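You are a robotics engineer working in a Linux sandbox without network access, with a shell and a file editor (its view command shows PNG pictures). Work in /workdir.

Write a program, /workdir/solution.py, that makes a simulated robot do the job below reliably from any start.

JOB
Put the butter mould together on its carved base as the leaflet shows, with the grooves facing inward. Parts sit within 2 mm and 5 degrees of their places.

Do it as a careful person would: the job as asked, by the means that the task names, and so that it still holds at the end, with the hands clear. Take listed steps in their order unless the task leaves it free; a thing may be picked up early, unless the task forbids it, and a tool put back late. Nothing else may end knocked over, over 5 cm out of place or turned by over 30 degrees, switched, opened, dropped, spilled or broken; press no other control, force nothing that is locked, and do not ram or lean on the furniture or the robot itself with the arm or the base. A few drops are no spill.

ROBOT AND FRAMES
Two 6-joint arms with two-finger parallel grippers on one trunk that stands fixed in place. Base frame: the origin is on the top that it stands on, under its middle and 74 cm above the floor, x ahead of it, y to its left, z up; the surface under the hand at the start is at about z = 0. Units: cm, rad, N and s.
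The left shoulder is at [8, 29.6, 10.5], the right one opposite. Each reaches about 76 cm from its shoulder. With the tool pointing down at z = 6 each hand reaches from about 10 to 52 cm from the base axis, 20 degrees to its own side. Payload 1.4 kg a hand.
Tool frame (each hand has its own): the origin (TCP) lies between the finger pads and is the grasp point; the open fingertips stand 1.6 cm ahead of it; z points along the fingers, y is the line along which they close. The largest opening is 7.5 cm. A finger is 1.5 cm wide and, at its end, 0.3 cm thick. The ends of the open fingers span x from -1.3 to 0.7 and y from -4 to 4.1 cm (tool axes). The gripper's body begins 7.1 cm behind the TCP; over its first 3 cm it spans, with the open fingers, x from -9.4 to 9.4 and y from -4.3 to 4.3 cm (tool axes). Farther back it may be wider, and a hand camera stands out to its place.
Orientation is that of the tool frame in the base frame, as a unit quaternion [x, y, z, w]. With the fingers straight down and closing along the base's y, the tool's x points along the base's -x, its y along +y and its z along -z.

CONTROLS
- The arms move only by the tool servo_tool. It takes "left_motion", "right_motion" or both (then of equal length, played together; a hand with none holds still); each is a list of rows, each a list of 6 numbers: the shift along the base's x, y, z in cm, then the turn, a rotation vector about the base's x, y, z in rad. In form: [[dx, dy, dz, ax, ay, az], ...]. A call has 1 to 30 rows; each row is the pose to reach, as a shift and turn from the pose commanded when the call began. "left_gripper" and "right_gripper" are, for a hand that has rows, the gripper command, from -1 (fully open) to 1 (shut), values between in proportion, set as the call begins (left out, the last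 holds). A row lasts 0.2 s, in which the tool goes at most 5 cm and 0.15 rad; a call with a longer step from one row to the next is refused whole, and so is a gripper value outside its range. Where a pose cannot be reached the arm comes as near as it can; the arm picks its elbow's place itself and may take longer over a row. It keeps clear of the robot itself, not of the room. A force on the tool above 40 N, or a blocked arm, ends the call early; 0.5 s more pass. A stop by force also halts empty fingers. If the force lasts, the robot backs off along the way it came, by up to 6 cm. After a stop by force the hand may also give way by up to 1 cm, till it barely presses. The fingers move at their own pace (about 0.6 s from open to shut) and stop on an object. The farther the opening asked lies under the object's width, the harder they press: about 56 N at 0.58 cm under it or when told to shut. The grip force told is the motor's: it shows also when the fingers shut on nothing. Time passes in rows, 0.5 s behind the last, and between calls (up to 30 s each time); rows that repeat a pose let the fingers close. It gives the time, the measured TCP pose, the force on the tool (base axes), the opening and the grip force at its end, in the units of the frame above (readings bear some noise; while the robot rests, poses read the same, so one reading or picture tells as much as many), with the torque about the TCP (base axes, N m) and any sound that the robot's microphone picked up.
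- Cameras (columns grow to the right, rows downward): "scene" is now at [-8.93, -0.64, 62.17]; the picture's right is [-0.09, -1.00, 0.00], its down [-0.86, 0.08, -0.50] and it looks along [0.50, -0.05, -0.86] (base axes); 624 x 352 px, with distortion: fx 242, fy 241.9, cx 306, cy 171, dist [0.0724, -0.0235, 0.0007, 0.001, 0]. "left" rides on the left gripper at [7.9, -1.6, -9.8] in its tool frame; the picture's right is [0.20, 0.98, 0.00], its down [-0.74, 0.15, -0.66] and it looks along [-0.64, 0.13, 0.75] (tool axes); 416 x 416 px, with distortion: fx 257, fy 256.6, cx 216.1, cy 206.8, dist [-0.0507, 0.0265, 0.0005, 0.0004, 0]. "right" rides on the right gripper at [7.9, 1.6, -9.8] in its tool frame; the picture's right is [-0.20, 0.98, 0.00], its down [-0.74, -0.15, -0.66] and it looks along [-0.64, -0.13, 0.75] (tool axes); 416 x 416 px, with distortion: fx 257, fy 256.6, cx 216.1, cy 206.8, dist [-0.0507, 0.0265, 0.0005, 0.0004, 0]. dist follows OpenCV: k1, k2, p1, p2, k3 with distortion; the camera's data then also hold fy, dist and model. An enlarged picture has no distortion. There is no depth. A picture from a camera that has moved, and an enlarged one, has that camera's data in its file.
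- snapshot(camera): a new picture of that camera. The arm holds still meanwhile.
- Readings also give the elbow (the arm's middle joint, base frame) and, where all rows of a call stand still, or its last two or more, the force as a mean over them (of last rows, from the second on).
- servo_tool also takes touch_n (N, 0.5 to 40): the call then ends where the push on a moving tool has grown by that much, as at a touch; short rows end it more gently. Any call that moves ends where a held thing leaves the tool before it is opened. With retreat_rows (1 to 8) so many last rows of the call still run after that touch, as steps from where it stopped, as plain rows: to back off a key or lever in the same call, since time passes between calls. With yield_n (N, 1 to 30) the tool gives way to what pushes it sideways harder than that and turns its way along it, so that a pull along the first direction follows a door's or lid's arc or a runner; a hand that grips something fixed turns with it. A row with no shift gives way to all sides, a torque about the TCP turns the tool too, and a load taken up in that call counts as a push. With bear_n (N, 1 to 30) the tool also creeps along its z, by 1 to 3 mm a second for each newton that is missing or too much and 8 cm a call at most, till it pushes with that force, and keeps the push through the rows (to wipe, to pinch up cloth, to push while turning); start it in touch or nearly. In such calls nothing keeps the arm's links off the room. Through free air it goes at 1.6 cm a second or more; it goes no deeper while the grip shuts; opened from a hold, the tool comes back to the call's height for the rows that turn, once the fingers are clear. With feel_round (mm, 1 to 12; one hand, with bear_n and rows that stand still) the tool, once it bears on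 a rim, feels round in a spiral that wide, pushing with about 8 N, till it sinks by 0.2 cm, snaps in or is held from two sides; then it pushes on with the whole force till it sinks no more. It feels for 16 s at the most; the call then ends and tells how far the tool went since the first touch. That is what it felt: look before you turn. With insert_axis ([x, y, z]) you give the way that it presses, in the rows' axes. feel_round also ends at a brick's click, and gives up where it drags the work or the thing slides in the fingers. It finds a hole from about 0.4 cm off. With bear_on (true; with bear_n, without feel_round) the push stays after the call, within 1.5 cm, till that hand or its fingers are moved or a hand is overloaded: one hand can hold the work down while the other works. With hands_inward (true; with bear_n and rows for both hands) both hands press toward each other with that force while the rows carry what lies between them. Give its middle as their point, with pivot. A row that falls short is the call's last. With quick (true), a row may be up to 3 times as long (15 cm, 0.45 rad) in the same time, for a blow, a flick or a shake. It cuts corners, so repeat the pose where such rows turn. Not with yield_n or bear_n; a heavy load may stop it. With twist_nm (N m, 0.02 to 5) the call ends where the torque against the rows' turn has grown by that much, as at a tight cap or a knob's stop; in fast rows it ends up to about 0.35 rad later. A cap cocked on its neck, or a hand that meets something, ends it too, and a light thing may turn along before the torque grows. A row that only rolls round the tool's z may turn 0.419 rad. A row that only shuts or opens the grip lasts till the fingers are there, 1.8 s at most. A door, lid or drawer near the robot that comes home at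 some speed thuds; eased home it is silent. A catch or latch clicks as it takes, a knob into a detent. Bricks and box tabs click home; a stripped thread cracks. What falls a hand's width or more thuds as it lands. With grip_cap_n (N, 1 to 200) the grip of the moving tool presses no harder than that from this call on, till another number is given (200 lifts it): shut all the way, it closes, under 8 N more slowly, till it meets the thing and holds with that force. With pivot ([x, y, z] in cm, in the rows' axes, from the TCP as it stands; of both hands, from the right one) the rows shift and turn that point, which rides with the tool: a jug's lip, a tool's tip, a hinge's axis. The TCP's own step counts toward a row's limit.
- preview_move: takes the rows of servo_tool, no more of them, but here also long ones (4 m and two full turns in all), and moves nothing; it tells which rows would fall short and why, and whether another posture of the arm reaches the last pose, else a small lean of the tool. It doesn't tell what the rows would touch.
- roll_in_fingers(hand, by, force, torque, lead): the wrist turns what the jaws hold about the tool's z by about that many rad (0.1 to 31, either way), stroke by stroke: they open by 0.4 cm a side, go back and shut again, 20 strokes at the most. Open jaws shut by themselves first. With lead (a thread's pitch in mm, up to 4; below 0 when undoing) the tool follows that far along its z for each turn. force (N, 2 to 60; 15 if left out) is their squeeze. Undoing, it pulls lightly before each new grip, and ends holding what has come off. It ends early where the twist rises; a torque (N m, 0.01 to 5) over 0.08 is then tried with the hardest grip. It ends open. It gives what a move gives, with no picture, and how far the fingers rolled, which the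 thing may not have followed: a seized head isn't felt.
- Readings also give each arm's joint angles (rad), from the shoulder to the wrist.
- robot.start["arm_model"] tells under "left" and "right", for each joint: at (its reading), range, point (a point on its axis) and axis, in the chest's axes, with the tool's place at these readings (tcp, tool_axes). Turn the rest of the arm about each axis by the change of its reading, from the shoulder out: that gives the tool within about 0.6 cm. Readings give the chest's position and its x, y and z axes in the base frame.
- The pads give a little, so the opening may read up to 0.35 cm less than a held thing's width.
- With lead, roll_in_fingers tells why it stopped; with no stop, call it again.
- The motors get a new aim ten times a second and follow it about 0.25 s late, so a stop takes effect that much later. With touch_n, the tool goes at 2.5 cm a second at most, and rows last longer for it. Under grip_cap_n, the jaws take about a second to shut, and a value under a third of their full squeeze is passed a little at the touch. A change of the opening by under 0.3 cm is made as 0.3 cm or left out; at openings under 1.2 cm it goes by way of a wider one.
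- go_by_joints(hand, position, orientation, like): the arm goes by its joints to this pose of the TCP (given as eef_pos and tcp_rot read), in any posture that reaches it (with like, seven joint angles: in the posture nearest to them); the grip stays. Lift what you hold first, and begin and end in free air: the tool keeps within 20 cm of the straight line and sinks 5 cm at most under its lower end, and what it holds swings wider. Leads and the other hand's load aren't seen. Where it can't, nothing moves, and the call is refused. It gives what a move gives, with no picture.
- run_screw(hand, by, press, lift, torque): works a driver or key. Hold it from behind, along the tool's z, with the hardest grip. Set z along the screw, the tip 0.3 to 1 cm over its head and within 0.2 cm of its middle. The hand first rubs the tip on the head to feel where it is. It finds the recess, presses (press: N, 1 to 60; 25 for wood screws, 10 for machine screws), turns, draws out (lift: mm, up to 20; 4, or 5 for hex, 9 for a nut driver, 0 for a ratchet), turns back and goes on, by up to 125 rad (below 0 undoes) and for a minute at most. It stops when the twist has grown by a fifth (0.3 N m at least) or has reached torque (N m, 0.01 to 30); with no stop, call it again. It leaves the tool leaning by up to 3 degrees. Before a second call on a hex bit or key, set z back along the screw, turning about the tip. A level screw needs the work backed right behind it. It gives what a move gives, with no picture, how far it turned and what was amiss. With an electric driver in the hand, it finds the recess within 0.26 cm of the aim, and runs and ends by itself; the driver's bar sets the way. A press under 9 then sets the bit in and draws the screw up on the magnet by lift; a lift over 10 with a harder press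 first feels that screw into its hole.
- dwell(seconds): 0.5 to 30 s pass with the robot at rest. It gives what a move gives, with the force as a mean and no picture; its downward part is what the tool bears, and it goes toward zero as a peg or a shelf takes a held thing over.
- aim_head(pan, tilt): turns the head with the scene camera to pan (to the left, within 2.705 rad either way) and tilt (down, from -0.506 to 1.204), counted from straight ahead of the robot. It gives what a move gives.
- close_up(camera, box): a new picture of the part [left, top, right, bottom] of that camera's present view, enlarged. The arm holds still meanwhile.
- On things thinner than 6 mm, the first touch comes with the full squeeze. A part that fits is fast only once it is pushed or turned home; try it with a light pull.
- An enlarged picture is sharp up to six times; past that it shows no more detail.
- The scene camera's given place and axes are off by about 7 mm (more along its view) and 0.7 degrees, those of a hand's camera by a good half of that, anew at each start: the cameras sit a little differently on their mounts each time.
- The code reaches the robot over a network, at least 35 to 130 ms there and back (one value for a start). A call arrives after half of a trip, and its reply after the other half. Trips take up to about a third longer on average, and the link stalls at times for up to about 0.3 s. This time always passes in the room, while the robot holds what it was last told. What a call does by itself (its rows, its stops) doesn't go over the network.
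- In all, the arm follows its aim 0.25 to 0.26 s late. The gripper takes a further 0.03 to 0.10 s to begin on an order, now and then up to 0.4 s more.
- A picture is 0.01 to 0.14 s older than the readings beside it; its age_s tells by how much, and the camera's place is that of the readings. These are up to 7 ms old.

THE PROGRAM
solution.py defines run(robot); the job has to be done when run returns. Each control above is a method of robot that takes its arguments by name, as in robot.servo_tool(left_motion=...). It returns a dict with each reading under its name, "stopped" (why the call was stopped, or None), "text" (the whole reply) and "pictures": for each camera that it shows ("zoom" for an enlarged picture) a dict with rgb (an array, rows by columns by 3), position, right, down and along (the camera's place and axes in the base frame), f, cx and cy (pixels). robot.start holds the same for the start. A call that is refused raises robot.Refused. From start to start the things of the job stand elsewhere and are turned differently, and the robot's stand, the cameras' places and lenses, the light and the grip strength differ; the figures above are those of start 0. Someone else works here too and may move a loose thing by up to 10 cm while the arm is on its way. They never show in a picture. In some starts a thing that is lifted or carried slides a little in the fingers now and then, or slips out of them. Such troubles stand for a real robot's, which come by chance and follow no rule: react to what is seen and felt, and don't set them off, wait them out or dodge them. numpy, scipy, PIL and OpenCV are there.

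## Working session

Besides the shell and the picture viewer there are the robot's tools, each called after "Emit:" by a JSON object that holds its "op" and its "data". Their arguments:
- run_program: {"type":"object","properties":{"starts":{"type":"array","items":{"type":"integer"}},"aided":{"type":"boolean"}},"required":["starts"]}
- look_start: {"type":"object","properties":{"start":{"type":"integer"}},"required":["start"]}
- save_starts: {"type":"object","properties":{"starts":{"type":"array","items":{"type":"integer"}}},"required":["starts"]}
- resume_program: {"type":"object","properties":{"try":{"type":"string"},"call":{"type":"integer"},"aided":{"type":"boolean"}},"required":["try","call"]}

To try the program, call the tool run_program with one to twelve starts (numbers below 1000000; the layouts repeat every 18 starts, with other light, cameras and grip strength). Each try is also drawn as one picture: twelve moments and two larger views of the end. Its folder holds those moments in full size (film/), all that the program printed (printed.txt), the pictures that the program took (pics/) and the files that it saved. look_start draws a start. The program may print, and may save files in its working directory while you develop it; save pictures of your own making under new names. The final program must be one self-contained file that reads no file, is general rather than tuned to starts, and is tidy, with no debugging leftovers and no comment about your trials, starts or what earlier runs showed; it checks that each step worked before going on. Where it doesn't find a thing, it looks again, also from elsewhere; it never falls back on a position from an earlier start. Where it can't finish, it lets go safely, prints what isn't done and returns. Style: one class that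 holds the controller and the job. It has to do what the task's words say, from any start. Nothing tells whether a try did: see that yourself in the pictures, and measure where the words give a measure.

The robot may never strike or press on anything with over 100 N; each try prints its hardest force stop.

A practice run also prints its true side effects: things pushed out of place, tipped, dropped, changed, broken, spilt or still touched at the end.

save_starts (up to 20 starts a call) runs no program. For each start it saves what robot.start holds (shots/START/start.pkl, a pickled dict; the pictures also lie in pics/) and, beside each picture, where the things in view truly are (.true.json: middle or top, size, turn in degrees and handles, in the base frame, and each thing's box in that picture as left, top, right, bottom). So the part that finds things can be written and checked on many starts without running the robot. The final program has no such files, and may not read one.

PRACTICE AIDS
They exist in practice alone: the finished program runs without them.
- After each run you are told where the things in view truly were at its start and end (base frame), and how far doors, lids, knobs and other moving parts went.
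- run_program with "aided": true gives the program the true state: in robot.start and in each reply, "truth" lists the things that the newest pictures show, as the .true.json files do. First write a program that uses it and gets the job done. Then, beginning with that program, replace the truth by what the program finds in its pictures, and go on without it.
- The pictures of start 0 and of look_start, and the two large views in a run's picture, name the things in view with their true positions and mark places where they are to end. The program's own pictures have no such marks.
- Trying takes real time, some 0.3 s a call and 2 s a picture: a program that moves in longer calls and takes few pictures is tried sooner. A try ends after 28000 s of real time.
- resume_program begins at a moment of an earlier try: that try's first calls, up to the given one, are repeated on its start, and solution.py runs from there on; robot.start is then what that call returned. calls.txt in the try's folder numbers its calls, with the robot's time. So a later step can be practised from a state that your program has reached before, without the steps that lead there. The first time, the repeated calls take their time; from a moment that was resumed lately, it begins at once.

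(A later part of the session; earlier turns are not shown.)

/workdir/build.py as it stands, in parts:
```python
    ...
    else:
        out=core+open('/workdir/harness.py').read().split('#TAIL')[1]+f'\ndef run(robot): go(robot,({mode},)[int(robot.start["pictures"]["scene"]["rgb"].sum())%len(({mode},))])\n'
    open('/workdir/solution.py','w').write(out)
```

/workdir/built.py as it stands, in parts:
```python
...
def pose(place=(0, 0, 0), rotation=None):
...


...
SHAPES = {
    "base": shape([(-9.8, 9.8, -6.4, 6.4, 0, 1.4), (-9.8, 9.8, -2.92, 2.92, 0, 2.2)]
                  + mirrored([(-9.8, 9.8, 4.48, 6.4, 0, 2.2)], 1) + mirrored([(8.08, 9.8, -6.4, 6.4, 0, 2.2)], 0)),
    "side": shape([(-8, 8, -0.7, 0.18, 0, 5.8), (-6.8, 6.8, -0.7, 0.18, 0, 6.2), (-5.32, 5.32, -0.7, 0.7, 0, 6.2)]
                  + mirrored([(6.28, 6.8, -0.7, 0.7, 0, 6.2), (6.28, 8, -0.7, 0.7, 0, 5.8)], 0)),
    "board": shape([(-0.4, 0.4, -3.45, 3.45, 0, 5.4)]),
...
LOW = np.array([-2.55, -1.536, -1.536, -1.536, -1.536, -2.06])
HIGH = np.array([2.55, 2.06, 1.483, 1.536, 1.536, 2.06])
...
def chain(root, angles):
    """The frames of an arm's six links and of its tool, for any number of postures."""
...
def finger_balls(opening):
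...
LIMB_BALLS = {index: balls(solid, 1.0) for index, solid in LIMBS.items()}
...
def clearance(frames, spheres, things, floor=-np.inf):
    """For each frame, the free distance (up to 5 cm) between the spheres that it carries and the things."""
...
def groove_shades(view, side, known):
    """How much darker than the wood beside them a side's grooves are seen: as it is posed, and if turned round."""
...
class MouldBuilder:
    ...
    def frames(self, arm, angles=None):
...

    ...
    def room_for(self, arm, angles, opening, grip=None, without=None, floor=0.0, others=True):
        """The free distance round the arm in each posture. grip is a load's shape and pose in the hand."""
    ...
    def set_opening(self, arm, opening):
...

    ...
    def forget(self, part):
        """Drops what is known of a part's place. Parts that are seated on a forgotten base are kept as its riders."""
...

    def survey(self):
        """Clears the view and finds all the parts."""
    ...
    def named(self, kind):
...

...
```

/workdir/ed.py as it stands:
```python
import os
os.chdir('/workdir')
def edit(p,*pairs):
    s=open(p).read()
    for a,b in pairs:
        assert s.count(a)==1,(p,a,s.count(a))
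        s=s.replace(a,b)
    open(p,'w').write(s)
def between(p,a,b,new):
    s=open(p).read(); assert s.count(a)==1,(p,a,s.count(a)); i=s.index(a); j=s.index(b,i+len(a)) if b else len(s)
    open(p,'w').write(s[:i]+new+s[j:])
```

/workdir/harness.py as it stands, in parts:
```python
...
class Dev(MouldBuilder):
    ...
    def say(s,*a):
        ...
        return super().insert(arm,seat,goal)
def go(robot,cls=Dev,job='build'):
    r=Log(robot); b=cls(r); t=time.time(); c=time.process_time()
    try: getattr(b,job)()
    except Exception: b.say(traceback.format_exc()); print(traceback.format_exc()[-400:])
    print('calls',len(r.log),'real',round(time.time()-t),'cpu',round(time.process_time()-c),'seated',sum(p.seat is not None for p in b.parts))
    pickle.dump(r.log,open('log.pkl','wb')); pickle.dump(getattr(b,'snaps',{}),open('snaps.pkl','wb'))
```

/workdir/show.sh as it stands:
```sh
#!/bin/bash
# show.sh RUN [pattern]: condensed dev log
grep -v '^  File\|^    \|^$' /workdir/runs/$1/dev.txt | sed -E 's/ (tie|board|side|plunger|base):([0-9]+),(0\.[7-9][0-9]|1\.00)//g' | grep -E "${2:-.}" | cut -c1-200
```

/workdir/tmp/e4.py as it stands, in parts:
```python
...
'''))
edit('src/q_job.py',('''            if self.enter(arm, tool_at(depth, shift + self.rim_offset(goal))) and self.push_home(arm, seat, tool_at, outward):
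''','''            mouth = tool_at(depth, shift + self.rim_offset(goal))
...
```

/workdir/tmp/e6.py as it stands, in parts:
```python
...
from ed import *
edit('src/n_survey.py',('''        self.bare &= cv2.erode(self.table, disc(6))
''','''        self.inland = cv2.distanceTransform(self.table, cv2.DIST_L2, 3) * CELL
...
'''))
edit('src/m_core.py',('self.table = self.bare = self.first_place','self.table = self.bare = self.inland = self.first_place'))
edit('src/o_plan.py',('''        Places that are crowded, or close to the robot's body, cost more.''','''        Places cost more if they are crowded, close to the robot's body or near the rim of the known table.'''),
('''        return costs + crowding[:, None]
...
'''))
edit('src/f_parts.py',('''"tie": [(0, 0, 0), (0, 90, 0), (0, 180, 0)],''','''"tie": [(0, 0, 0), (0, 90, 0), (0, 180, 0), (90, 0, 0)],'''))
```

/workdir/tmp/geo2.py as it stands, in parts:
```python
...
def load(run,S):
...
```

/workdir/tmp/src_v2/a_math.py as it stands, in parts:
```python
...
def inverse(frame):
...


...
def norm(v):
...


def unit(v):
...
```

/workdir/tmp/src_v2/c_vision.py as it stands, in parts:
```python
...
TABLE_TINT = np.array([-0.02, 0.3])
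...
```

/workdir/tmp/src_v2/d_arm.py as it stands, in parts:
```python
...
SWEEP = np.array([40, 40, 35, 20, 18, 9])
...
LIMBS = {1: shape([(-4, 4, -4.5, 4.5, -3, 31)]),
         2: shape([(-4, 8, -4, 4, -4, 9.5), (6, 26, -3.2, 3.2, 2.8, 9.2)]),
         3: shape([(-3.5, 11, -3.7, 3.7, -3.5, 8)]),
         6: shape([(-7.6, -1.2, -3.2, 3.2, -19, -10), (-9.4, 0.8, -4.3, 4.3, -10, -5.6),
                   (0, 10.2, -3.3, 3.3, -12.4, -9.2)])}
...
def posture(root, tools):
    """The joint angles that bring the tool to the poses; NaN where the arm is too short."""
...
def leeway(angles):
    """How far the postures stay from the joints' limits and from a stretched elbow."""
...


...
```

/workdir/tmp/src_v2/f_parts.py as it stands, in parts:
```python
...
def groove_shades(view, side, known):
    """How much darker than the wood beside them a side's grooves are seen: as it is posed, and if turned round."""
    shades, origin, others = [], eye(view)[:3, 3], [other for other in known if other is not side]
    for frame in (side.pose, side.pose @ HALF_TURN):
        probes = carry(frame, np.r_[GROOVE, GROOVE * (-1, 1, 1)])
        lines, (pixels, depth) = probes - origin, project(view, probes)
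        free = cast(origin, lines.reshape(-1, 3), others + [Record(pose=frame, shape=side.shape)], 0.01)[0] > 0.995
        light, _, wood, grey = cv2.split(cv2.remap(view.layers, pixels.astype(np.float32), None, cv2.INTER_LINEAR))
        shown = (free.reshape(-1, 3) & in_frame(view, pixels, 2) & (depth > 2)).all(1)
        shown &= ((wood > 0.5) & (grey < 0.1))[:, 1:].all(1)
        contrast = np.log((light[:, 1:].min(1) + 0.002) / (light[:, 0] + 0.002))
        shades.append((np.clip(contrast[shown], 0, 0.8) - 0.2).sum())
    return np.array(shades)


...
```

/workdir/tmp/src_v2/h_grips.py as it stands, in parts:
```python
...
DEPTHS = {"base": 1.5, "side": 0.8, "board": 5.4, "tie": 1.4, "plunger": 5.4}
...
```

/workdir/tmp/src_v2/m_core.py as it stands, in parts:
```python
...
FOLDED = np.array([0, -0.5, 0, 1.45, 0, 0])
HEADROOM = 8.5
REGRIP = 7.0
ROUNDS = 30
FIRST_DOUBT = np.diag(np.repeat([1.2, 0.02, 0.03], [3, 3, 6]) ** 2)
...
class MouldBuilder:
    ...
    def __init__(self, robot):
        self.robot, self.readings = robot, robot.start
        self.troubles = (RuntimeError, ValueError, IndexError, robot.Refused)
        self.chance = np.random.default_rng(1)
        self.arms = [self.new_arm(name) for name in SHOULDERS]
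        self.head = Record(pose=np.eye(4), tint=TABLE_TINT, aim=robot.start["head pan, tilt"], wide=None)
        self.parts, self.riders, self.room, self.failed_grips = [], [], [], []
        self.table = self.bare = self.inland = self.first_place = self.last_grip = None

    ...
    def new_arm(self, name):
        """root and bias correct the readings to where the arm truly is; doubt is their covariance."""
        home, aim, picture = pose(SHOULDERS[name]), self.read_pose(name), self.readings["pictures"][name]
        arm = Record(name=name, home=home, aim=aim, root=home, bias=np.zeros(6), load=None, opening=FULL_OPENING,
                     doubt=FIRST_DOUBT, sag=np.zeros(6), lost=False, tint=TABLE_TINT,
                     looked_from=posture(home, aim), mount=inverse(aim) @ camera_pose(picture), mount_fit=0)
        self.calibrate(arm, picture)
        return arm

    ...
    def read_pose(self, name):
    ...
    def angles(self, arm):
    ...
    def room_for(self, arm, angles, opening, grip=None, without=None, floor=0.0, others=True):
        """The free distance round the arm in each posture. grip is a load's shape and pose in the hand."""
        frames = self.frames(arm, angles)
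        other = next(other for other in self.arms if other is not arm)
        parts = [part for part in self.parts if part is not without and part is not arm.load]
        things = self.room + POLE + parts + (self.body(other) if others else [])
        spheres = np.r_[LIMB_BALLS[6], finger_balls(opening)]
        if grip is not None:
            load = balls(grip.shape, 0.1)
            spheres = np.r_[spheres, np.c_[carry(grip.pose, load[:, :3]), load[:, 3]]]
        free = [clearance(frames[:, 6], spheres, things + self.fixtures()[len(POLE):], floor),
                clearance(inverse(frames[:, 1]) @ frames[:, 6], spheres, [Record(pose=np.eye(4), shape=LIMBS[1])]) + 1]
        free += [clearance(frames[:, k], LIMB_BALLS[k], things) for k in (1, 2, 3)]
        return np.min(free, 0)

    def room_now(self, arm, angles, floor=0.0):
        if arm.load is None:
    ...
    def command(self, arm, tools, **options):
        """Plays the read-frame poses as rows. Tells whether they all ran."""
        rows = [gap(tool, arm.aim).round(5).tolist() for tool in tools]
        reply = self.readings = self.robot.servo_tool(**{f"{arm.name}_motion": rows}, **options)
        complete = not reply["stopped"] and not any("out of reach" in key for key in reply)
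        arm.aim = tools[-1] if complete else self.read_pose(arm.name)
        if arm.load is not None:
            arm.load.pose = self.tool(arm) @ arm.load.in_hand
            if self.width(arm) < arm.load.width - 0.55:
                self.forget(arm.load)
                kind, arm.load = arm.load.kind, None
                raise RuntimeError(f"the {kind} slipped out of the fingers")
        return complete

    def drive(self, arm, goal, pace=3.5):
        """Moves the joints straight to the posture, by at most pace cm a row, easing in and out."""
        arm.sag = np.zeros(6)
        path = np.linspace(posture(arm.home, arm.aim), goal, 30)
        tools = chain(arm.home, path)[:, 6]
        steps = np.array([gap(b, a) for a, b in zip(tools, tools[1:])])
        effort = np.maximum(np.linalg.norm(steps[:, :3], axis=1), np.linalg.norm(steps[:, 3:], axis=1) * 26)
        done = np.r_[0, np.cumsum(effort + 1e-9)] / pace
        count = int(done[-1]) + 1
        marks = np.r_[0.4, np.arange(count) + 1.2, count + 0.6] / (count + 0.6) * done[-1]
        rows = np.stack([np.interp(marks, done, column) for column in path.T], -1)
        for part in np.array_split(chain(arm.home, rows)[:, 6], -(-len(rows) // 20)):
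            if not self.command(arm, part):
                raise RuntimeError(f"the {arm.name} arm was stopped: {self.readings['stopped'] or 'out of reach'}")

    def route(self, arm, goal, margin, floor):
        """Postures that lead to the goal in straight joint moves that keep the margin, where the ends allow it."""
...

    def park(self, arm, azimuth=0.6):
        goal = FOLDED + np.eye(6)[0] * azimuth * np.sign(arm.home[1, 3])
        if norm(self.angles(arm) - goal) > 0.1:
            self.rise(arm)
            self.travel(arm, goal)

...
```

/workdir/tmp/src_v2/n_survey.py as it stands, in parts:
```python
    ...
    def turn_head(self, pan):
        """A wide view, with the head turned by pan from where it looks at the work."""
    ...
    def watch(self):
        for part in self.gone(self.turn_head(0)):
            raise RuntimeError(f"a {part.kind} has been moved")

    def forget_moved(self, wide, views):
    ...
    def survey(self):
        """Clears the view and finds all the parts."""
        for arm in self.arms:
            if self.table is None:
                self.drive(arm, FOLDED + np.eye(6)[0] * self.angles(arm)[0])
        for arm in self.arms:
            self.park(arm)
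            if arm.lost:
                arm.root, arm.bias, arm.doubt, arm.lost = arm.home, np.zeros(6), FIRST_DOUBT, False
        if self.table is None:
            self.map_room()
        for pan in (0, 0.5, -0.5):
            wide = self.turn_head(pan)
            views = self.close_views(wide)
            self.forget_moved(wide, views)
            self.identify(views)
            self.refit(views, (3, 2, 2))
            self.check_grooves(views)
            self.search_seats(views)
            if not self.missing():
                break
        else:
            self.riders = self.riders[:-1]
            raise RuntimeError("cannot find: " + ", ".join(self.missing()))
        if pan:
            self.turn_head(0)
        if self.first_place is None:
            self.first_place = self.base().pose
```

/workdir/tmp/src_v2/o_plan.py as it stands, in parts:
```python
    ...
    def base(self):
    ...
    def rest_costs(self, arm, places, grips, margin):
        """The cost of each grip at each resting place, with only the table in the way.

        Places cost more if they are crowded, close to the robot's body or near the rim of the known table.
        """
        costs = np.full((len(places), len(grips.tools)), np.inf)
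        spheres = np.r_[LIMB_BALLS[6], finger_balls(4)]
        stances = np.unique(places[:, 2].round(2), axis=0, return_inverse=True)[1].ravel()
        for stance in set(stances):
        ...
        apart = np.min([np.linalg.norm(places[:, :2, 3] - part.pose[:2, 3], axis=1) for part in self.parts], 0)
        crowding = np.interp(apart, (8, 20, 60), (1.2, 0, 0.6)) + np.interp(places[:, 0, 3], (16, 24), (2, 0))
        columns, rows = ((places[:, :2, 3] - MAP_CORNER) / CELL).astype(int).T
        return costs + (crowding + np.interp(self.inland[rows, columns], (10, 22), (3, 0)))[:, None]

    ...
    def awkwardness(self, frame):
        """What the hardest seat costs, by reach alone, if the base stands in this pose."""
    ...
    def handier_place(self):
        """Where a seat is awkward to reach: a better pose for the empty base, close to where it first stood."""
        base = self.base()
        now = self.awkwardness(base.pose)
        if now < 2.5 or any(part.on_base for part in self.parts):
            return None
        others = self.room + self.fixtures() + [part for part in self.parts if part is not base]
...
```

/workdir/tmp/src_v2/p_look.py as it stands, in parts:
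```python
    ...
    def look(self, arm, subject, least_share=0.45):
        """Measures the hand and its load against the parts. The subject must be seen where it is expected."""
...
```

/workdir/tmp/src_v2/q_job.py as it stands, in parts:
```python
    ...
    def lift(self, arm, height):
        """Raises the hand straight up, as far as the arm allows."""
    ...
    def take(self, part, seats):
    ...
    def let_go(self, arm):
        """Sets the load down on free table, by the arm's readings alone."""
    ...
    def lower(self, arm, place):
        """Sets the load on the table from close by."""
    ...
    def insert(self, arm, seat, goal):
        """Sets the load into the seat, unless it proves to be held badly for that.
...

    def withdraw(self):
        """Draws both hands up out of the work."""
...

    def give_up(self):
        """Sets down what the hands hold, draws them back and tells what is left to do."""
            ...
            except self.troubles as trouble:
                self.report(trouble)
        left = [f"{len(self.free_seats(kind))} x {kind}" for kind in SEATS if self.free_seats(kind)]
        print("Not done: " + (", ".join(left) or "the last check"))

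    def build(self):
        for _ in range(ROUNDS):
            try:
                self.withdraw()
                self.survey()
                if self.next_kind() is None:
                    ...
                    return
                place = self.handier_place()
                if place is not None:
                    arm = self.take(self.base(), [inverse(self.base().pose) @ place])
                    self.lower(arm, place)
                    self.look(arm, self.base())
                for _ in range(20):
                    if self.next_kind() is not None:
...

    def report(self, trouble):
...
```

```bash
cd /workdir && (time python3 tmp/t_plan.py > tmp/plan_before.txt) 2>&1 | grep real; cat > tmp/e110.py <<'E'
import sys; sys.path.insert(0,'/workdir')
from ed import *
edit('src/f_parts.py',
 ("""        shown &= ((wood > 0.5) & (grey < 0.1))[:, 1:].all(1)
""","""        shown &= ((wood > 0.5) & (grey < 0.1) & (np.linalg.norm(pixels - pixels[:, :1], axis=2) > 3))[:, 1:].all(1)
"""))
edit('src/m_core.py',
 ("shape=LIMBS[1])]) + 1]","shape=LIMBS[1])]) + 0.5]"),
 ("""                     doubt=FIRST_DOUBT, sag=np.zeros(6), lost=False, tint=TABLE_TINT,
""","""                     doubt=FIRST_DOUBT, sag=np.zeros(6), lost=False, stopped=False, tint=TABLE_TINT,
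"""),
 ("""        self.parts, self.riders, self.room, self.failed_grips = [], [], [], []
""","""        self.parts, self.riders, self.room, self.failed_grips, self.setbacks = [], [], [], [], []
        self.base_moves = 0
"""),
 ('''as rows. Tells whether they all ran."""''','''as rows, and notes whether they all ran."""'''),
 ("""        complete = not reply["stopped"] and not any("out of reach" in key for key in reply)
        arm.aim = tools[-1] if complete else self.read_pose(arm.name)
""","""        arm.stopped = reply["stopped"] or next((reply[key] for key in reply if "out of reach" in key), None)
        arm.aim = self.read_pose(arm.name) if arm.stopped else tools[-1]
"""),
 ("""                raise RuntimeError(f"the {kind} slipped out of the fingers")
        return complete
""","""                raise RuntimeError(f"the {kind} slipped out of the fingers")
"""),
 ("""            if not self.command(arm, part):
                raise RuntimeError(f"the {arm.name} arm was stopped: {self.readings['stopped'] or 'out of reach'}")
""","""            self.command(arm, part)
            if arm.stopped:
                raise RuntimeError(f"the {arm.name} arm was stopped: {arm.stopped}")
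"""),
 ("""    def park(self, arm, azimuth=0.6):
""","""    def edge_away(self, arm):
        \"\"\"Frees an arm that has been stopped, by the short move that gains the most room.\"\"\"
        now = self.angles(arm)
        steps = 2.5 * unit(self.chance.normal(size=(60, 6))) / SWEEP
        steps = steps[leeway(now + steps) >= min(leeway(now), 0.01)]
        room = sum(self.room_now(arm, now + share * steps) for share in (0.3, 0.6, 1))
        self.drive(arm, now + steps[room.argmax()], 1.0)

    def park(self, arm, azimuth=PARKED):
"""),
 ("""HEADROOM = 8.5
""","""PARKED = 0.6
HEADROOM = 8.5
"""),
 ("lost=False, stopped=False","lost=False, stopped=None"),
)
edit('src/n_survey.py',
 ('''"""Clears the view and finds all the parts."""''','''"""Clears the view and finds all the parts. While one is missing, the head turns and the arms move aside."""'''),
 ("""        for pan in (0, 0.5, -0.5):
            wide = self.turn_head(pan)
""","""        for pan, azimuth in ((0, PARKED), (0.5, PARKED), (-0.5, PARKED), (0, 1.3), (0.5, -0.2), (-0.5, -0.2)):
            for arm in self.arms:
                self.park(arm, azimuth)
            wide = self.turn_head(pan)
"""),
 ("""        if pan:
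            self.turn_head(0)
""","""        for arm in self.arms:
            self.park(arm)
        if pan:
            self.turn_head(0)
"""),
)
edit('src/o_plan.py',
 ("""        crowding = np.interp(apart, (8, 20, 60), (1.2, 0, 0.6)) + np.interp(places[:, 0, 3], (16, 24), (2, 0))
""","""        crowding = np.interp(apart, (8, 20, 60), (1.2, 0, 0.6)) + np.interp(places[:, 0, 3], (16, 24), (2, 0))
        crowding += np.interp(np.linalg.norm(places[:, :2, 3] - arm.root[:2, 3], axis=1), (17, 25), (3, 0))
"""),
 ("""        base = self.base()
        now = self.awkwardness(base.pose)
        if now < 2.5 or any(part.on_base for part in self.parts):
""","""        base = self.base()
        now = self.awkwardness(base.pose)
        if now < 2.5 or any(part.on_base or part.in_hand is not None for part in self.parts):
"""),
)
between('src/q_job.py','    def withdraw(self):','    def give_up','''    def move_base(self):
        place = self.handier_place() if self.base_moves < 3 else None
        if place is not None:
            self.base_moves += 1
            arm = self.take(self.base(), [inverse(self.base().pose) @ place])
            self.lower(arm, place)
            self.look(arm, self.base())

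    def withdraw(self):
        """Draws both hands up out of the work."""
        for arm in self.arms:
            if arm.stopped:
                self.edge_away(arm)
            if arm.load is not None and arm.load.kind == "base":
                self.lower(arm, arm.load.rest)
            elif self.room_now(arm, self.angles(arm)[None])[0] < 1:
                self.lift(arm, 3 if arm.load is None else DEPTHS[arm.load.kind] + 1)

    def clear_away(self, arm):
        if arm.load is not None:
            self.let_go(arm)
        self.park(arm)

    def start_afresh(self):
        """Empties the hands, and forgets the loose parts and the arms' corrections."""
        for arm in self.arms:
            self.clear_away(arm)
            arm.lost = True
        self.parts = [part for part in self.parts if part.kind == "base" or part.on_base]

    def note_setback(self, trouble):
        """Tells whether the same trouble keeps coming back at the same step of the job."""
        self.report(trouble)
        self.failed_grips += [self.last_grip] if self.last_grip else []
        self.last_grip = None
        self.setbacks.append((str(trouble), sum(part.seat is not None for part in self.parts)))
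        return self.setbacks.count(self.setbacks[-1]) % 3 == 0

''')
edit('src/q_job.py',
 ("""                if arm.load is not None:
                    self.let_go(arm)
                self.park(arm)
            except""","""                self.clear_away(arm)
            except"""),
 ("""        for _ in range(ROUNDS):
            try:
                self.withdraw()
""","""        stuck = False
        for _ in range(ROUNDS):
            try:
                self.withdraw()
                if stuck:
                    self.start_afresh()
                stuck = False
"""),
 ("""                place = self.handier_place()
                if place is not None:
                    arm = self.take(self.base(), [inverse(self.base().pose) @ place])
                    self.lower(arm, place)
                    self.look(arm, self.base())
                for _""","""                self.move_base()
                for _"""),
 ("""                self.report(trouble)
                self.failed_grips += [self.last_grip] if self.last_grip else []
                self.last_grip = None
        self.give_up()""","""                stuck = self.note_setback(trouble)
        self.give_up()"""),
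)
E
python3 tmp/e110.py && python3 tmp/t_plan.py > tmp/plan_after.txt; diff <(cut -d' ' -f1,3- tmp/plan_before.txt) <(cut -d' ' -f1,3- tmp/plan_after.txt)
```

```text
real	1m41.887s
8,9c8,9
< 6 si:r0.1/7 si:r6.3/0~40 bo:r0.4/7 bo:r0.7/7 ti:r1.0/0 ti:r10.1/22~-55 pl:l0.9/23
< 7 si:l0.9/22 si:l10.7/38>(42,46) si:l0.2/8 bo:l1.1/15 bo:l16.6/38 ti:l1.0/7 ti:l12.7/38 pl:l0.4/15
---
> 6 si:r0.1/7 si:r6.3/0~40 bo:r0.4/7 bo:r0.7/7 ti:r1.0/0 ti:r15.6/15~-20>(48,-18) ti:r1.2/7 pl:l0.9/23
> 7 si:l0.9/22 si:l10.7/38>(42,46) si:l0.2/8 bo:l1.5/15 bo:l16.6/38 ti:l1.0/7 ti:l12.7/38 pl:l0.4/15
14c14
< 12 si:l0.4/15 si:l8.8/30>(28,31) si:l0.1/8 bo:l0.2/7 bo:l0.9/22 ti:l1.0/8 ti:l1.7/23 pl:l2.8/38
---
> 12 si:l0.4/15 si:l10.0/30>(32,37) si:l1.0/0 bo:l0.2/7 bo:l0.9/22 ti:l1.0/8 ti:l1.7/23 pl:l2.8/38
16c16
< 14 si:r0.1/7 si:r0.1/8 bo:r0.6/7 bo:r11.7/30>(24,19) bo:l3.5/38 ti:r1.8/22 ti:r12.8/45>(26,18) ti:l3.6/38 pl:r0.4/15
---
> 14 si:r0.1/7 si:r0.1/8 bo:r0.6/7 bo:r12.4/22>(25,14) bo:l3.5/38 ti:r1.8/22 ti:r13.5/45>(26,18) ti:l3.6/38 pl:r0.4/15
18c18
< 16 si:l0.6/15 si:l9.7/30>(28,-20) si:r1.6/30 bo:l0.4/15 bo:l0.8/15 ti:l1.7/7 ti:l1.5/15 pl:l1.6/30
---
> 16 si:l0.6/15 si:l9.8/30>(30,-18) si:r1.6/30 bo:l0.4/15 bo:l0.8/15 ti:l1.7/7 ti:l1.5/15 pl:l1.6/30
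```

```bash
cd /workdir && cat > tmp/e111.py <<'E'
import sys; sys.path.insert(0,'/workdir')
from ed import *
edit('src/q_job.py',
 ("""            if arm.stopped:
                self.edge_away(arm)
            if arm.load is not None and arm.load.kind == "base":""","""            if arm.load is not None and arm.load.kind == "base":"""),
 ("""DEPTHS[arm.load.kind] + 1)

    def clear_away""","""DEPTHS[arm.load.kind] + 1)
            if arm.stopped:
                self.edge_away(arm)

    def clear_away"""))
edit('harness.py',("def go(robot","""class Jam(Dev):
    \"\"\"Drives each arm against its own body several times, and counts the rounds till it is parked again.\"\"\"
    def build(s):
        s.survey(); rng=np.random.default_rng(int(s.robot.start['pictures']['scene']['rgb'].sum())); out=[]
        for arm in s.arms:
            s.set_opening(arm,3.4)
            goals=rng.uniform(LOW+.05,HIGH-.05,(100000,6)); goals[:,0]=rng.uniform(-1.3,.2,100000)*np.sign(arm.home[1,3])
            f=chain(arm.home,goals); goals=goals[(f[:,6,2,3]>4)&(f[:,6,2,3]<14)&(f[:,6,2,2]<-.6)&(leeway(goals)>.03)&(f[:,6,0,3]>5)]
            free=s.room_for(arm,goals,3.4); goals=goals[(free<-2)&(free>-5)]; n=0
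            for g in goals:
                a=s.angles(arm); path=np.linspace(a,g,30); f=s.frames(arm,path); sp=np.r_[LIMB_BALLS[6],finger_balls(3.4)]
                if clearance(f[:,6],sp,s.parts+s.room,1).min()<2: continue
                try: s.drive(arm,g,2.0); why='none'
                except RuntimeError as e: why=str(e)[-60:]
                s.say('JAM',arm.name,s.angles(arm),s.room_now(arm,s.angles(arm)[None]),why)
                for k in range(8):
                    try: s.withdraw(); s.park(arm); break
                    except s.troubles as e: s.say('  again',str(e)[-70:],s.angles(arm))
                out.append(k if why!='none' else -1); n+=1
                if n>=12 or k==7: break
        print(out)
class Afresh(Dev):
    \"\"\"As if the first board and the first tie could never be made out in the fingers; and a board is hidden from the first three views.\"\"\"
    def look(s,arm,subject,*a,**k):
        s.spoil=getattr(s,'spoil',{})
        if arm.load is not None and arm.load.kind in('side','tie') and s.spoil.setdefault(arm.load.kind,arm.load) is arm.load:
            raise RuntimeError('TEST cannot tell '+arm.load.kind)
        return super().look(arm,subject,*a,**k)
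    def identify(s,views):
        super().identify(views); s.hide=getattr(s,'hide',0)+1
        if s.hide<=5: s.forget(s.named('board')[-1])
def go(robot"""))
E
python3 tmp/e111.py && python3 build.py Jam && cat > tmp/t_g2.py <<'E'
import sys,pickle,glob; sys.path.insert(0,'/workdir')
import built
from built import *
src=open('/workdir/tmp/final_v2.py').read(); old={}; exec(src,old)
res=[]
for f in sorted(glob.glob('/workdir/tmp/cache/*.pkl')):
    run,k,views,parts=pickle.load(open(f,'rb'))
    for p in parts: p.shape=SHAPES[p.kind]
    if any(p.kind=='board' and p.pose[2,3]>1.5 and p.state!='held' and abs(p.pose[2,3]-2.2)<.5 for p in parts): continue
    for v in views: v.layers=v.layers.astype(np.float32)
    for p in parts:
        if p.kind=='side': res.append((sum(old['groove_shades'](v,p,parts)@(1,-1) for v in views),sum(groove_shades(v,p,parts)@(1,-1) for v in views),p.subject,run,k))
a=np.array([r[:2] for r in res]); print(len(a))
for c in (0,1): print('>1.5',(a[:,c]>1.5).sum(),'<-1.5',(a[:,c]<-1.5).sum(),'<-0.7',(a[:,c]<-.7).sum())
print([(round(r[0],1),round(r[1],1))+r[2:] for r in res if min(r[:2])<-1.5])
E
python3 tmp/t_g2.py
```

```text
1624
>1.5 1264 <-1.5 17 <-0.7 24
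>1.5 1256 <-1.5 17 <-0.7 22
[(np.float64(-4.8), np.float64(-4.8), True, '023_start142', 1), (np.float64(-4.5), np.float64(-4.5), True, '023_start142', 2), (np.float64(-5.2), np.float64(-5.2), True, '024_start124', 1), (np.float64(-3.8), np.float64(-3.8), True, '024_start124', 2), (np.float64(-14.6), np.float64(-14.6), False, '024_start124', 3), (np.float64(-15.2), np.float64(-15.2), False, '024_start124', 4), (np.float64(-15.1), np.float64(-15.1), False, '024_start124', 5), (np.float64(-14.8), np.float64(-14.8), False, '024_start124', 6), (np.float64(-13.4), np.float64(-13.4), True, '024_start124', 7), (np.float64(-11.6), np.float64(-11.6), False, '024_start124', 10), (np.float64(-10.5), np.float64(-10.5), False, '024_start124', 11), (np.float64(-10.3), np.float64(-10.3), False, '024_start124', 12), (np.float64(-10.6), np.float64(-10.6), False, '024_start124', 13), (np.float64(-11.2), np.float64(-11.2), False, '024_start124', 14), (np.float64(-18.4), np.float64(-18.4), False, '024_start124', 17), (np.float64(-13.8), np.float64(-13.8), False, '024_start124', 18), (np.float64(-11.4), np.float64(-11.4), False, '024_start124', 19)]
```

Emit:
{"op": "run_program", "data": {"starts": [1,13]}}

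```text
start 1: the program ran to its end; ended at 287 s after 129 calls; force stops 0; side effects: none; picture: runs/030_start1/film.png
truly, at the start (base frame, cm): carved mould base middle [30.2, 32.6, 1.1], turned -49.0 degrees; grooved mould side middle [53.7, 39.7, 3.1], turned -130.0 degrees; mould end board middle [26.6, 12.2, 2.7], turned -170.0 degrees; brass tie middle [31.6, 1.7, 1.3], turned -13.0 degrees; grooved mould side middle [58.8, 35.3, 3.1], turned -148.0 degrees; mould end board middle [25.1, -3.6, 2.7], turned -137.0 degrees; brass tie middle [44.7, 9.4, 1.3], turned 162.0 degrees; butter plunger middle [61.2, 24.0, 4.2], turned -140.0 degrees; glazed butter bowl middle [23.5, -43.3, 3.6], turned 135.0 degrees; butter mould leaflet middle [63.4, -0.9, 13.3], turned -136.0 degrees
truly, at the end (base frame, cm): carved mould base middle [30.2, 32.6, 1.1], turned -49.0 degrees; grooved mould side middle [53.7, 39.7, 3.1], turned -130.0 degrees; mould end board middle [26.6, 12.2, 2.7], turned -170.0 degrees; brass tie middle [31.6, 1.7, 1.3], turned -13.0 degrees; grooved mould side middle [58.8, 35.3, 3.1], turned -148.0 degrees; mould end board middle [25.1, -3.6, 2.7], turned -137.0 degrees; brass tie middle [44.7, 9.4, 1.3], turned 162.0 degrees; butter plunger middle [61.2, 24.0, 4.2], turned -140.0 degrees; glazed butter bowl middle [23.5, -43.3, 3.6], turned 135.0 degrees
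[0, 0, 0, 0, 0, 0, 0, 0, 0, 0, 0, -1, 0, 0, 0, -1, 0, 0, 0, -1, 0, 0, -1, 0]
calls 130 real 137 cpu 11 seated 0

start 13: the program ran to its end; ended at 174 s after 79 calls; force stops 0; side effects: none; picture: runs/030_start13/film.png
truly, at the start (base frame, cm): carved mould base middle [36.3, -24.2, 1.1], turned -176.0 degrees; grooved mould side middle [12.3, -15.1, 3.1], turned -43.0 degrees; mould end board middle [49.2, -33.6, 2.7], turned -33.0 degrees; brass tie middle [57.1, -19.1, 1.3], turned -22.0 degrees; grooved mould side middle [21.9, 1.0, 3.1], turned -38.0 degrees; mould end board middle [58.6, -35.2, 2.7], turned -30.0 degrees; brass tie middle [37.6, -2.7, 1.3], turned 46.0 degrees; butter plunger middle [25.6, 10.7, 4.2], turned -34.0 degrees; coarse salt crock middle [21.2, 45.3, 6.0], turned -30.0 degrees; butter mould leaflet middle [59.5, 6.0, 13.3], turned -46.0 degrees
truly, at the end (base frame, cm): carved mould base middle [36.3, -24.2, 1.1], turned -176.0 degrees; grooved mould side middle [12.3, -15.1, 3.1], turned -43.0 degrees; mould end board middle [49.2, -33.6, 2.7], turned -33.0 degrees; brass tie middle [57.1, -19.1, 1.3], turned -22.0 degrees; grooved mould side middle [21.9, 1.0, 3.1], turned -38.0 degrees; mould end board middle [58.6, -35.2, 2.7], turned -30.0 degrees; brass tie middle [37.6, -2.7, 1.3], turned 46.0 degrees; butter plunger middle [25.6, 10.7, 4.2], turned -34.0 degrees; coarse salt crock middle [21.2, 45.3, 6.0], turned -30.0 degrees
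[7, 0, 0, 0, 0, 0, 0, 0, 0, 0, 0, 0, -1]
calls 80 real 89 cpu 12 seated 0
```

```bash
cd /workdir && ./show.sh 030_start13 | head -24; python3 - <<'E'
import pickle,numpy as np
log=pickle.load(open('/workdir/runs/030_start13/log.pkl','rb'))
for i in range(17,36):
    n,kw,r=log[i]
    if n!='servo_tool' or 'left_motion' not in kw: continue
    print(i,np.round(kw['left_motion'][-1],2),len(kw['left_motion']),r['left_eef_pos'],r['left_joint angles'],r['stopped'],[v[:90] for k,v in r.items() if 'reach' in k])
E
```

```text
16 14s survey: base(35.5,-23.8,1.1) tie(56.2,-18.3,1.3) board(58.1,-34.4,2.7) board(48.6,-33.0,2.7) side(20.9,1.4,3.1) tie(36.5,-2.1,1.3) plunger(24.4,11.1,4.2) side(11.4,-14.9,3.1)
19 32s JAM left [ 2.14 -0.83  0.7   2.4   0.17 -2.93] [-3.64] m would meet the robot's body; short by 0.7 cm and 0.07 rad)
20 34s   again the left arm cannot rise [ 2.16 -0.84  0.67  2.36  0.09 -2.81]
20 34s   again the left arm cannot rise [ 2.16 -0.84  0.67  2.36  0.09 -2.81]
20 34s   again the left arm cannot rise [ 2.16 -0.84  0.67  2.36  0.09 -2.81]
20 34s   again the left arm cannot rise [ 2.16 -0.84  0.67  2.36  0.09 -2.81]
20 34s   again the left arm cannot rise [ 2.16 -0.84  0.67  2.36  0.09 -2.81]
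20 34s   again the left arm cannot rise [ 2.16 -0.84  0.67  2.36  0.09 -2.81]
20 34s   again the left arm cannot rise [ 2.16 -0.84  0.67  2.36  0.09 -2.81]
20 34s   again the left arm cannot rise [ 2.16 -0.84  0.67  2.36  0.09 -2.81]
22 40s JAM right [-0.24 -1.24  0.98  1.24  0.09  1.3 ] [-0.87]  would meet the robot's body; short by 0.6 cm and 0.035 rad)
27 49s JAM right [ 0.18 -1.12  0.77  1.11 -0.08 -0.31] [-0.92]  would meet the robot's body; short by 0.6 cm and 0.035 rad)
32 63s JAM right [ 0.4  -0.45  0.98  1.31 -0.43 -1.14] [-0.13]  would meet the robot's body; short by 0.6 cm and 0.087 rad)
37 76s JAM right [ 0.68 -0.72  0.75  1.24 -0.44 -0.11] [-1.64]  would meet the robot's body; short by 1.1 cm and 0.087 rad)
42 87s JAM right [ 0.04 -0.86  0.7   1.3   0.54 -0.5 ] [-1.08] m would meet the robot's body; short by 1.2 cm and 0.07 rad)
46 98s JAM right [-0.01 -0.2   0.72  1.39  0.02 -0.29] [-2.05]  would meet the robot's body; short by 0.3 cm and 0.017 rad)
52 112s JAM right [-0.14 -0.98  0.76  1.44  0.29 -0.84] [-0.5]  would meet the robot's body; short by 0.4 cm and 0.035 rad)
58 124s JAM right [ 0.52 -0.69  0.76  1.21 -0.11 -0.27] [-1.61]  would meet the robot's body; short by 0.8 cm and 0.052 rad)
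64 141s JAM right [ 0.66 -0.91  0.94  1.28 -0.32 -1.59] [-1.5]  would meet the robot's body; short by 0.3 cm and 0.035 rad)
69 152s JAM right [ 0.21 -1.17  0.6   1.41 -0.02  0.54] [0.33] s end (1 is at the shoulder); short by 1.0 cm and 0.017 rad)
72 160s JAM right [ 0.39 -0.73  0.71  1.31 -0.56  0.08] [-1.41] m would meet the robot's body; short by 0.9 cm and 0.07 rad)
76 168s JAM right [ 0.27 -1.07  0.9   1.05 -0.31  0.62] [-2.74] none
17 [0. 0. 0. 0. 0. 0.] 1 [21.41, 40.3, 28.65] [-0.583, -0.492, 0.0, 1.564, 1.45, 1.581, 0.014] None []
18 [ -6.62 -14.8   -6.32   0.    -0.05  -1.13] 16 [14.52, 25.46, 22.23] [0.389, -0.955, 0.0, 1.972, 1.456, 1.484, -0.113] None []
19 [-9.33 -1.17 -8.73 -0.05 -0.05 -1.07] 15 [7.71, 23.85, 16.35] [0.988, -1.241, 0.0, 2.229, 1.464, 1.393, -0.229] None ["row 11 (row 11: the arm would meet the robot's body; short by 0.7 cm and 0.07 rad)"]
20 [ 1.21  1.98 -0.18  0.13 -0.08 -0.02] 6 [8.81, 25.8, 16.08] [0.997, -1.216, 0.0, 2.208, 1.531, 1.492, -0.321] None []
```

```bash
cd /workdir && cat > tmp/e112.py <<'E'
import sys; sys.path.insert(0,'/workdir')
from ed import *
edit('src/m_core.py',
 ("""        free += [clearance(frames[:, k], LIMB_BALLS[k], things) for k in (1, 2, 3)]
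        return np.min(free, 0)
""","""        free += [clearance(frames[:, k], LIMB_BALLS[k], things) for k in (1, 2, 3)]
        wrist_ahead = (inverse(frames[:, 0]) @ frames[:, 4])[:, 0, 3]
        return np.min(free + [wrist_ahead - 3], 0)
"""))
E
python3 tmp/e112.py && python3 tmp/t_plan.py > tmp/plan_after2.txt; diff <(cut -d' ' -f1,3- tmp/plan_after.txt) <(cut -d' ' -f1,3- tmp/plan_after2.txt); python3 build.py Afresh
```

```text
(no output)
```

Emit:
{"op": "run_program", "data": {"starts": [252,253,254]}}

```text
start 252: the program ran to its end; ended at 563 s after 436 calls; force stops 0; side effects: none; picture: runs/031_start252/film.png
truly, at the start (base frame, cm): carved mould base middle [33.6, -8.9, 1.1], turned -9.0 degrees; grooved mould side middle [12.6, -14.0, 3.1], turned -41.0 degrees; mould end board middle [23.5, -25.0, 2.7], turned -60.0 degrees; brass tie middle [50.4, -23.1, 1.3], turned 14.0 degrees; grooved mould side middle [12.3, 7.9, 3.1], turned -15.0 degrees; mould end board middle [27.3, -29.7, 2.7], turned -10.0 degrees; brass tie middle [63.9, -19.1, 1.3], turned 180.0 degrees; butter plunger middle [25.7, 12.9, 4.2], turned -161.0 degrees; butter mould leaflet middle [55.2, 11.3, 13.3], turned -43.0 degrees; coarse salt crock middle [14.1, 52.3, 6.0], turned -30.0 degrees
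truly, at the end (base frame, cm): carved mould base middle [33.6, -8.9, 1.1], turned -9.0 degrees; grooved mould side middle [34.2, -5.3, 4.5], turned 171.0 degrees; mould end board middle [27.9, -8.0, 4.9], turned -9.0 degrees; brass tie middle [40.9, -10.1, 7.1], turned 171.0 degrees; grooved mould side middle [33.1, -12.6, 4.5], turned -9.0 degrees; mould end board middle [39.3, -9.8, 4.9], turned 171.0 degrees; brass tie middle [26.3, -7.7, 7.1], turned 171.0 degrees; butter plunger middle [33.5, -9.0, 6.4], turned 171.0 degrees; coarse salt crock middle [14.1, 52.3, 6.0], turned -30.0 degrees
91 TEST cannot tell side
102 TEST cannot tell side
113 TEST cannot tell side
294 TEST cannot tell tie
303 TEST cannot tell tie
312 TEST cannot tell tie
The butter mould is put together.
calls 437 real 593 cpu 72 seated 7

start 253: the program ran to its end; ended at 601 s after 425 calls; force stops 0; side effects: none; picture: runs/031_start253/film.png
truly, at the start (base frame, cm): carved mould base middle [30.2, 32.6, 1.1], turned -49.0 degrees; grooved mould side middle [53.7, 39.7, 3.1], turned -130.0 degrees; mould end board middle [26.6, 12.2, 2.7], turned -170.0 degrees; brass tie middle [31.6, 1.7, 1.3], turned -13.0 degrees; grooved mould side middle [58.8, 35.3, 3.1], turned -148.0 degrees; mould end board middle [25.1, -3.6, 2.7], turned -137.0 degrees; brass tie middle [44.7, 9.4, 1.3], turned 162.0 degrees; butter plunger middle [61.2, 24.0, 4.2], turned -140.0 degrees; glazed butter bowl middle [23.5, -43.3, 3.6], turned 135.0 degrees; butter mould leaflet middle [63.4, -0.9, 13.3], turned -136.0 degrees
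truly, at the end (base frame, cm): carved mould base middle [30.2, 32.6, 1.1], turned -49.0 degrees; grooved mould side middle [27.4, 30.2, 4.5], turned -49.0 degrees; mould end board middle [34.1, 28.2, 4.9], turned -49.0 degrees; brass tie middle [35.0, 27.0, 7.1], turned 131.0 degrees; grooved mould side middle [33.0, 35.0, 4.5], turned 131.0 degrees; mould end board middle [26.4, 37.0, 4.9], turned -49.0 degrees; brass tie middle [25.2, 38.3, 7.1], turned -49.0 degrees; butter plunger middle [30.2, 32.5, 6.4], turned 131.0 degrees; glazed butter bowl middle [23.5, -43.3, 3.6], turned 135.0 degrees
72 TEST cannot tell side
81 TEST cannot tell side
91 TEST cannot tell side
268 TEST cannot tell tie
276 TEST cannot tell tie
284 TEST cannot tell tie
378 the plunger slipped out of the fingers
The butter mould is put together.
calls 426 real 599 cpu 67 seated 7

start 254: the program ran to its end; ended at 561 s after 415 calls; force stops 0; side effects: none; picture: runs/031_start254/film.png
truly, at the start (base frame, cm): carved mould base middle [34.4, -16.7, 1.1], turned 44.0 degrees; grooved mould side middle [8.8, -10.9, 3.1], turned -6.0 degrees; mould end board middle [37.2, -31.5, 2.7], turned -31.0 degrees; brass tie middle [48.8, -28.9, 1.3], turned 62.0 degrees; grooved mould side middle [17.7, -6.7, 3.1], turned -36.0 degrees; mould end board middle [42.3, -41.9, 2.7], turned -52.0 degrees; brass tie middle [57.0, -41.2, 1.3], turned 164.0 degrees; butter plunger middle [20.7, 15.5, 4.2], turned 58.0 degrees; butter mould leaflet middle [59.2, -4.2, 13.3], turned -46.0 degrees; coarse salt crock middle [14.1, 45.3, 6.0], turned -30.0 degrees
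truly, at the end (base frame, cm): carved mould base middle [34.4, -16.7, 1.1], turned 44.0 degrees; grooved mould side middle [37.0, -19.4, 4.5], turned 44.0 degrees; mould end board middle [38.5, -12.7, 4.9], turned -135.0 degrees; brass tie middle [29.0, -22.0, 7.1], turned 45.0 degrees; grooved mould side middle [31.8, -14.1, 4.5], turned -136.0 degrees; mould end board middle [30.2, -20.8, 4.9], turned -135.0 degrees; brass tie middle [39.7, -11.6, 7.1], turned 44.0 degrees; butter plunger middle [34.4, -16.7, 6.4], turned 45.0 degrees; coarse salt crock middle [14.1, 45.3, 6.0], turned -30.0 degrees
83 TEST cannot tell side
94 TEST cannot tell side
105 TEST cannot tell side
277 TEST cannot tell tie
285 TEST cannot tell tie
293 TEST cannot tell tie
The butter mould is put together.
calls 416 real 586 cpu 67 seated 7
```

```bash
cd /workdir && ./show.sh 028_start247 | awk '$1>=112 && $1<=142' | cut -c1-170; ./show.sh 026_start221 | awk '$1>=120 && $1<=140' | cut -c1-170; cat > tmp/e113.py <<'E'
import sys; sys.path.insert(0,'/workdir')
from ed import *
edit('harness.py',("def go(robot","""class Chaos(Dev):
    \"\"\"Raises made-up troubles wherever real ones can arise.\"\"\"
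    left=11
    def maybe(s,p,what):
        if not hasattr(s,'luck'): s.luck=np.random.default_rng(int(s.robot.start['pictures']['scene']['rgb'].sum()))
        if s.luck.random()<p and s.left>0:
            s.left-=1; raise RuntimeError('T '+what+' in '+'/'.join(f.name for f in traceback.extract_stack()[-5:-2]))
    def report(s,t):
        s.say('TROUBLE',t)
        if not str(t).startswith('T '): print(len(s.robot.log)-1,t)
    def watch(s): super().watch(); s.maybe(.06,'watch')
    def look(s,arm,*a,**k):
        try: s.maybe(.05,'look')
        except RuntimeError: arm.lost=True; raise
        return super().look(arm,*a,**k)
    def drive(s,arm,goal,pace=3.5):
        try: s.maybe(.025,'drive')
        except RuntimeError:
            super().drive(arm,(posture(arm.home,arm.aim)+goal)/2,pace); arm.stopped='test'; raise
        return super().drive(arm,goal,pace)
    def aims(s,arm,tools): s.maybe(.025,'aims'); return super().aims(arm,tools)
def go(robot"""))
E
python3 tmp/e113.py; python3 build.py Chaos
```

```text
115 182s   look28 r sw=0.00 hand[-0.1 -0.4 0.1 | -0.05 -0.05 0.03] st=0.5 load[0.3 -0.1 0.1 | 0.17 0.52 -0.03]
115 182s down seen [-0.2 -0.7 1.6 | -0.55 -0.60 0.05] F [0.3, -0.4, 1.7] w 0.7
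119 185s   look29 r sw=0.00 hand[-0.2 0.7 -0.1 | -0.01 0.04 0.10] st=0.5
119 185s seat board 71 0.94 [-0.5 -0.9 1.1 | 0.00 -0.58 -0.20]
119 185s plan board at [ 58.78 -34.77] n=1 right cost 8.5 slant 30 twist -40 pad [0.  0.  4.4] -> seat [-5.8  0.   2.2]
124 192s   look30 r sw=0.15 hand[5.7 -0.8 12.4 | -0.24 -2.01 -0.07] st=3.2
124 192s plan board at [ 58.53 -34.75] n=1 right cost 7.8 slant 30 twist -20 pad [0.  0.  4.4] -> seat [-5.8  0.   2.2]
127 195s   look31 r sw=0.12 hand[-6.5 1.1 -14.7 | 0.32 2.49 -0.03] st=5.7
127 195s   look32 r sw=0.22 hand[-6.5 1.1 -14.7 | 0.32 2.49 -0.03] st=5.7
127 195s TROUBLE the right hand does not see the parts where they were
135 201s survey: base(36.1,-23.8,1.1) tie(56.9,-18.6,1.3) board(58.5,-34.7,2.7) board(41.9,-23.5,5.0)S tie(37.3,-2.2,1.3) side(36.4,-27.6,4.6)S plunger(25.3,11.2,4.2) sid
135 201s plan board at [ 58.54 -34.7 ] n=1 right cost 7.2 slant 23 twist 0 pad [ 0.  -1.5  4.4] -> seat [-5.8  0.   2.2]
139 208s   look33 r sw=0.57 hand[-4.5 7.0 3.6 | -2.64 -2.00 -0.35] st=1.8 side:17,0.47
139 208s plan board at [ 58.45 -34.56] n=1 right cost 10.9 slant 30 twist -40 pad [0.  0.  4.4] -> seat [-5.8  0.   2.2]
121 172s   look30 r sw=0.00 hand[-0.1 0.7 -0.2 | -0.02 -0.07 0.12] st=0.7
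121 172s seat board 83 0.90 [0.3 0.4 -0.0 | 0.03 0.66 0.24]
121 172s plan board at [ 55.71 -35.88] n=1 right cost 2.6 slant 38 twist 0 pad [0.  0.  4.4] -> seat [-5.8  0.   2.2]
127 179s   look31 r sw=0.14 hand[0.8 1.3 -2.4 | 0.17 0.46 -0.11] st=1.0
127 179s plan board at [ 55.66 -35.84] n=1 right cost 2.4 slant 30 twist 0 pad [0.  0.  4.4] -> seat [-5.8  0.   2.2]
130 182s   look32 r sw=0.14 hand[7.8 -3.7 20.4 | -0.61 -3.18 -0.17] st=5.4
130 182s   look33 r sw=0.24 hand[7.8 -3.7 20.4 | -0.61 -3.18 -0.17] st=5.4
130 182s TROUBLE the right hand does not see the parts where they were
139 187s survey: base(40.2,-12.3,1.1) board(55.7,-36.0,2.7) board(34.9,-10.5,4.9)S tie(66.6,-29.1,1.3) side(39.0,-15.9,4.5)S plunger(37.1,22.4,4.2) side(41.5,-8.9,4.6)S t
139 187s plan board at [ 55.66 -36.  ] n=1 right cost 4.9 slant 23 twist 0 pad [0.  0.  4.4] -> seat [-5.8  0.   2.2]
```

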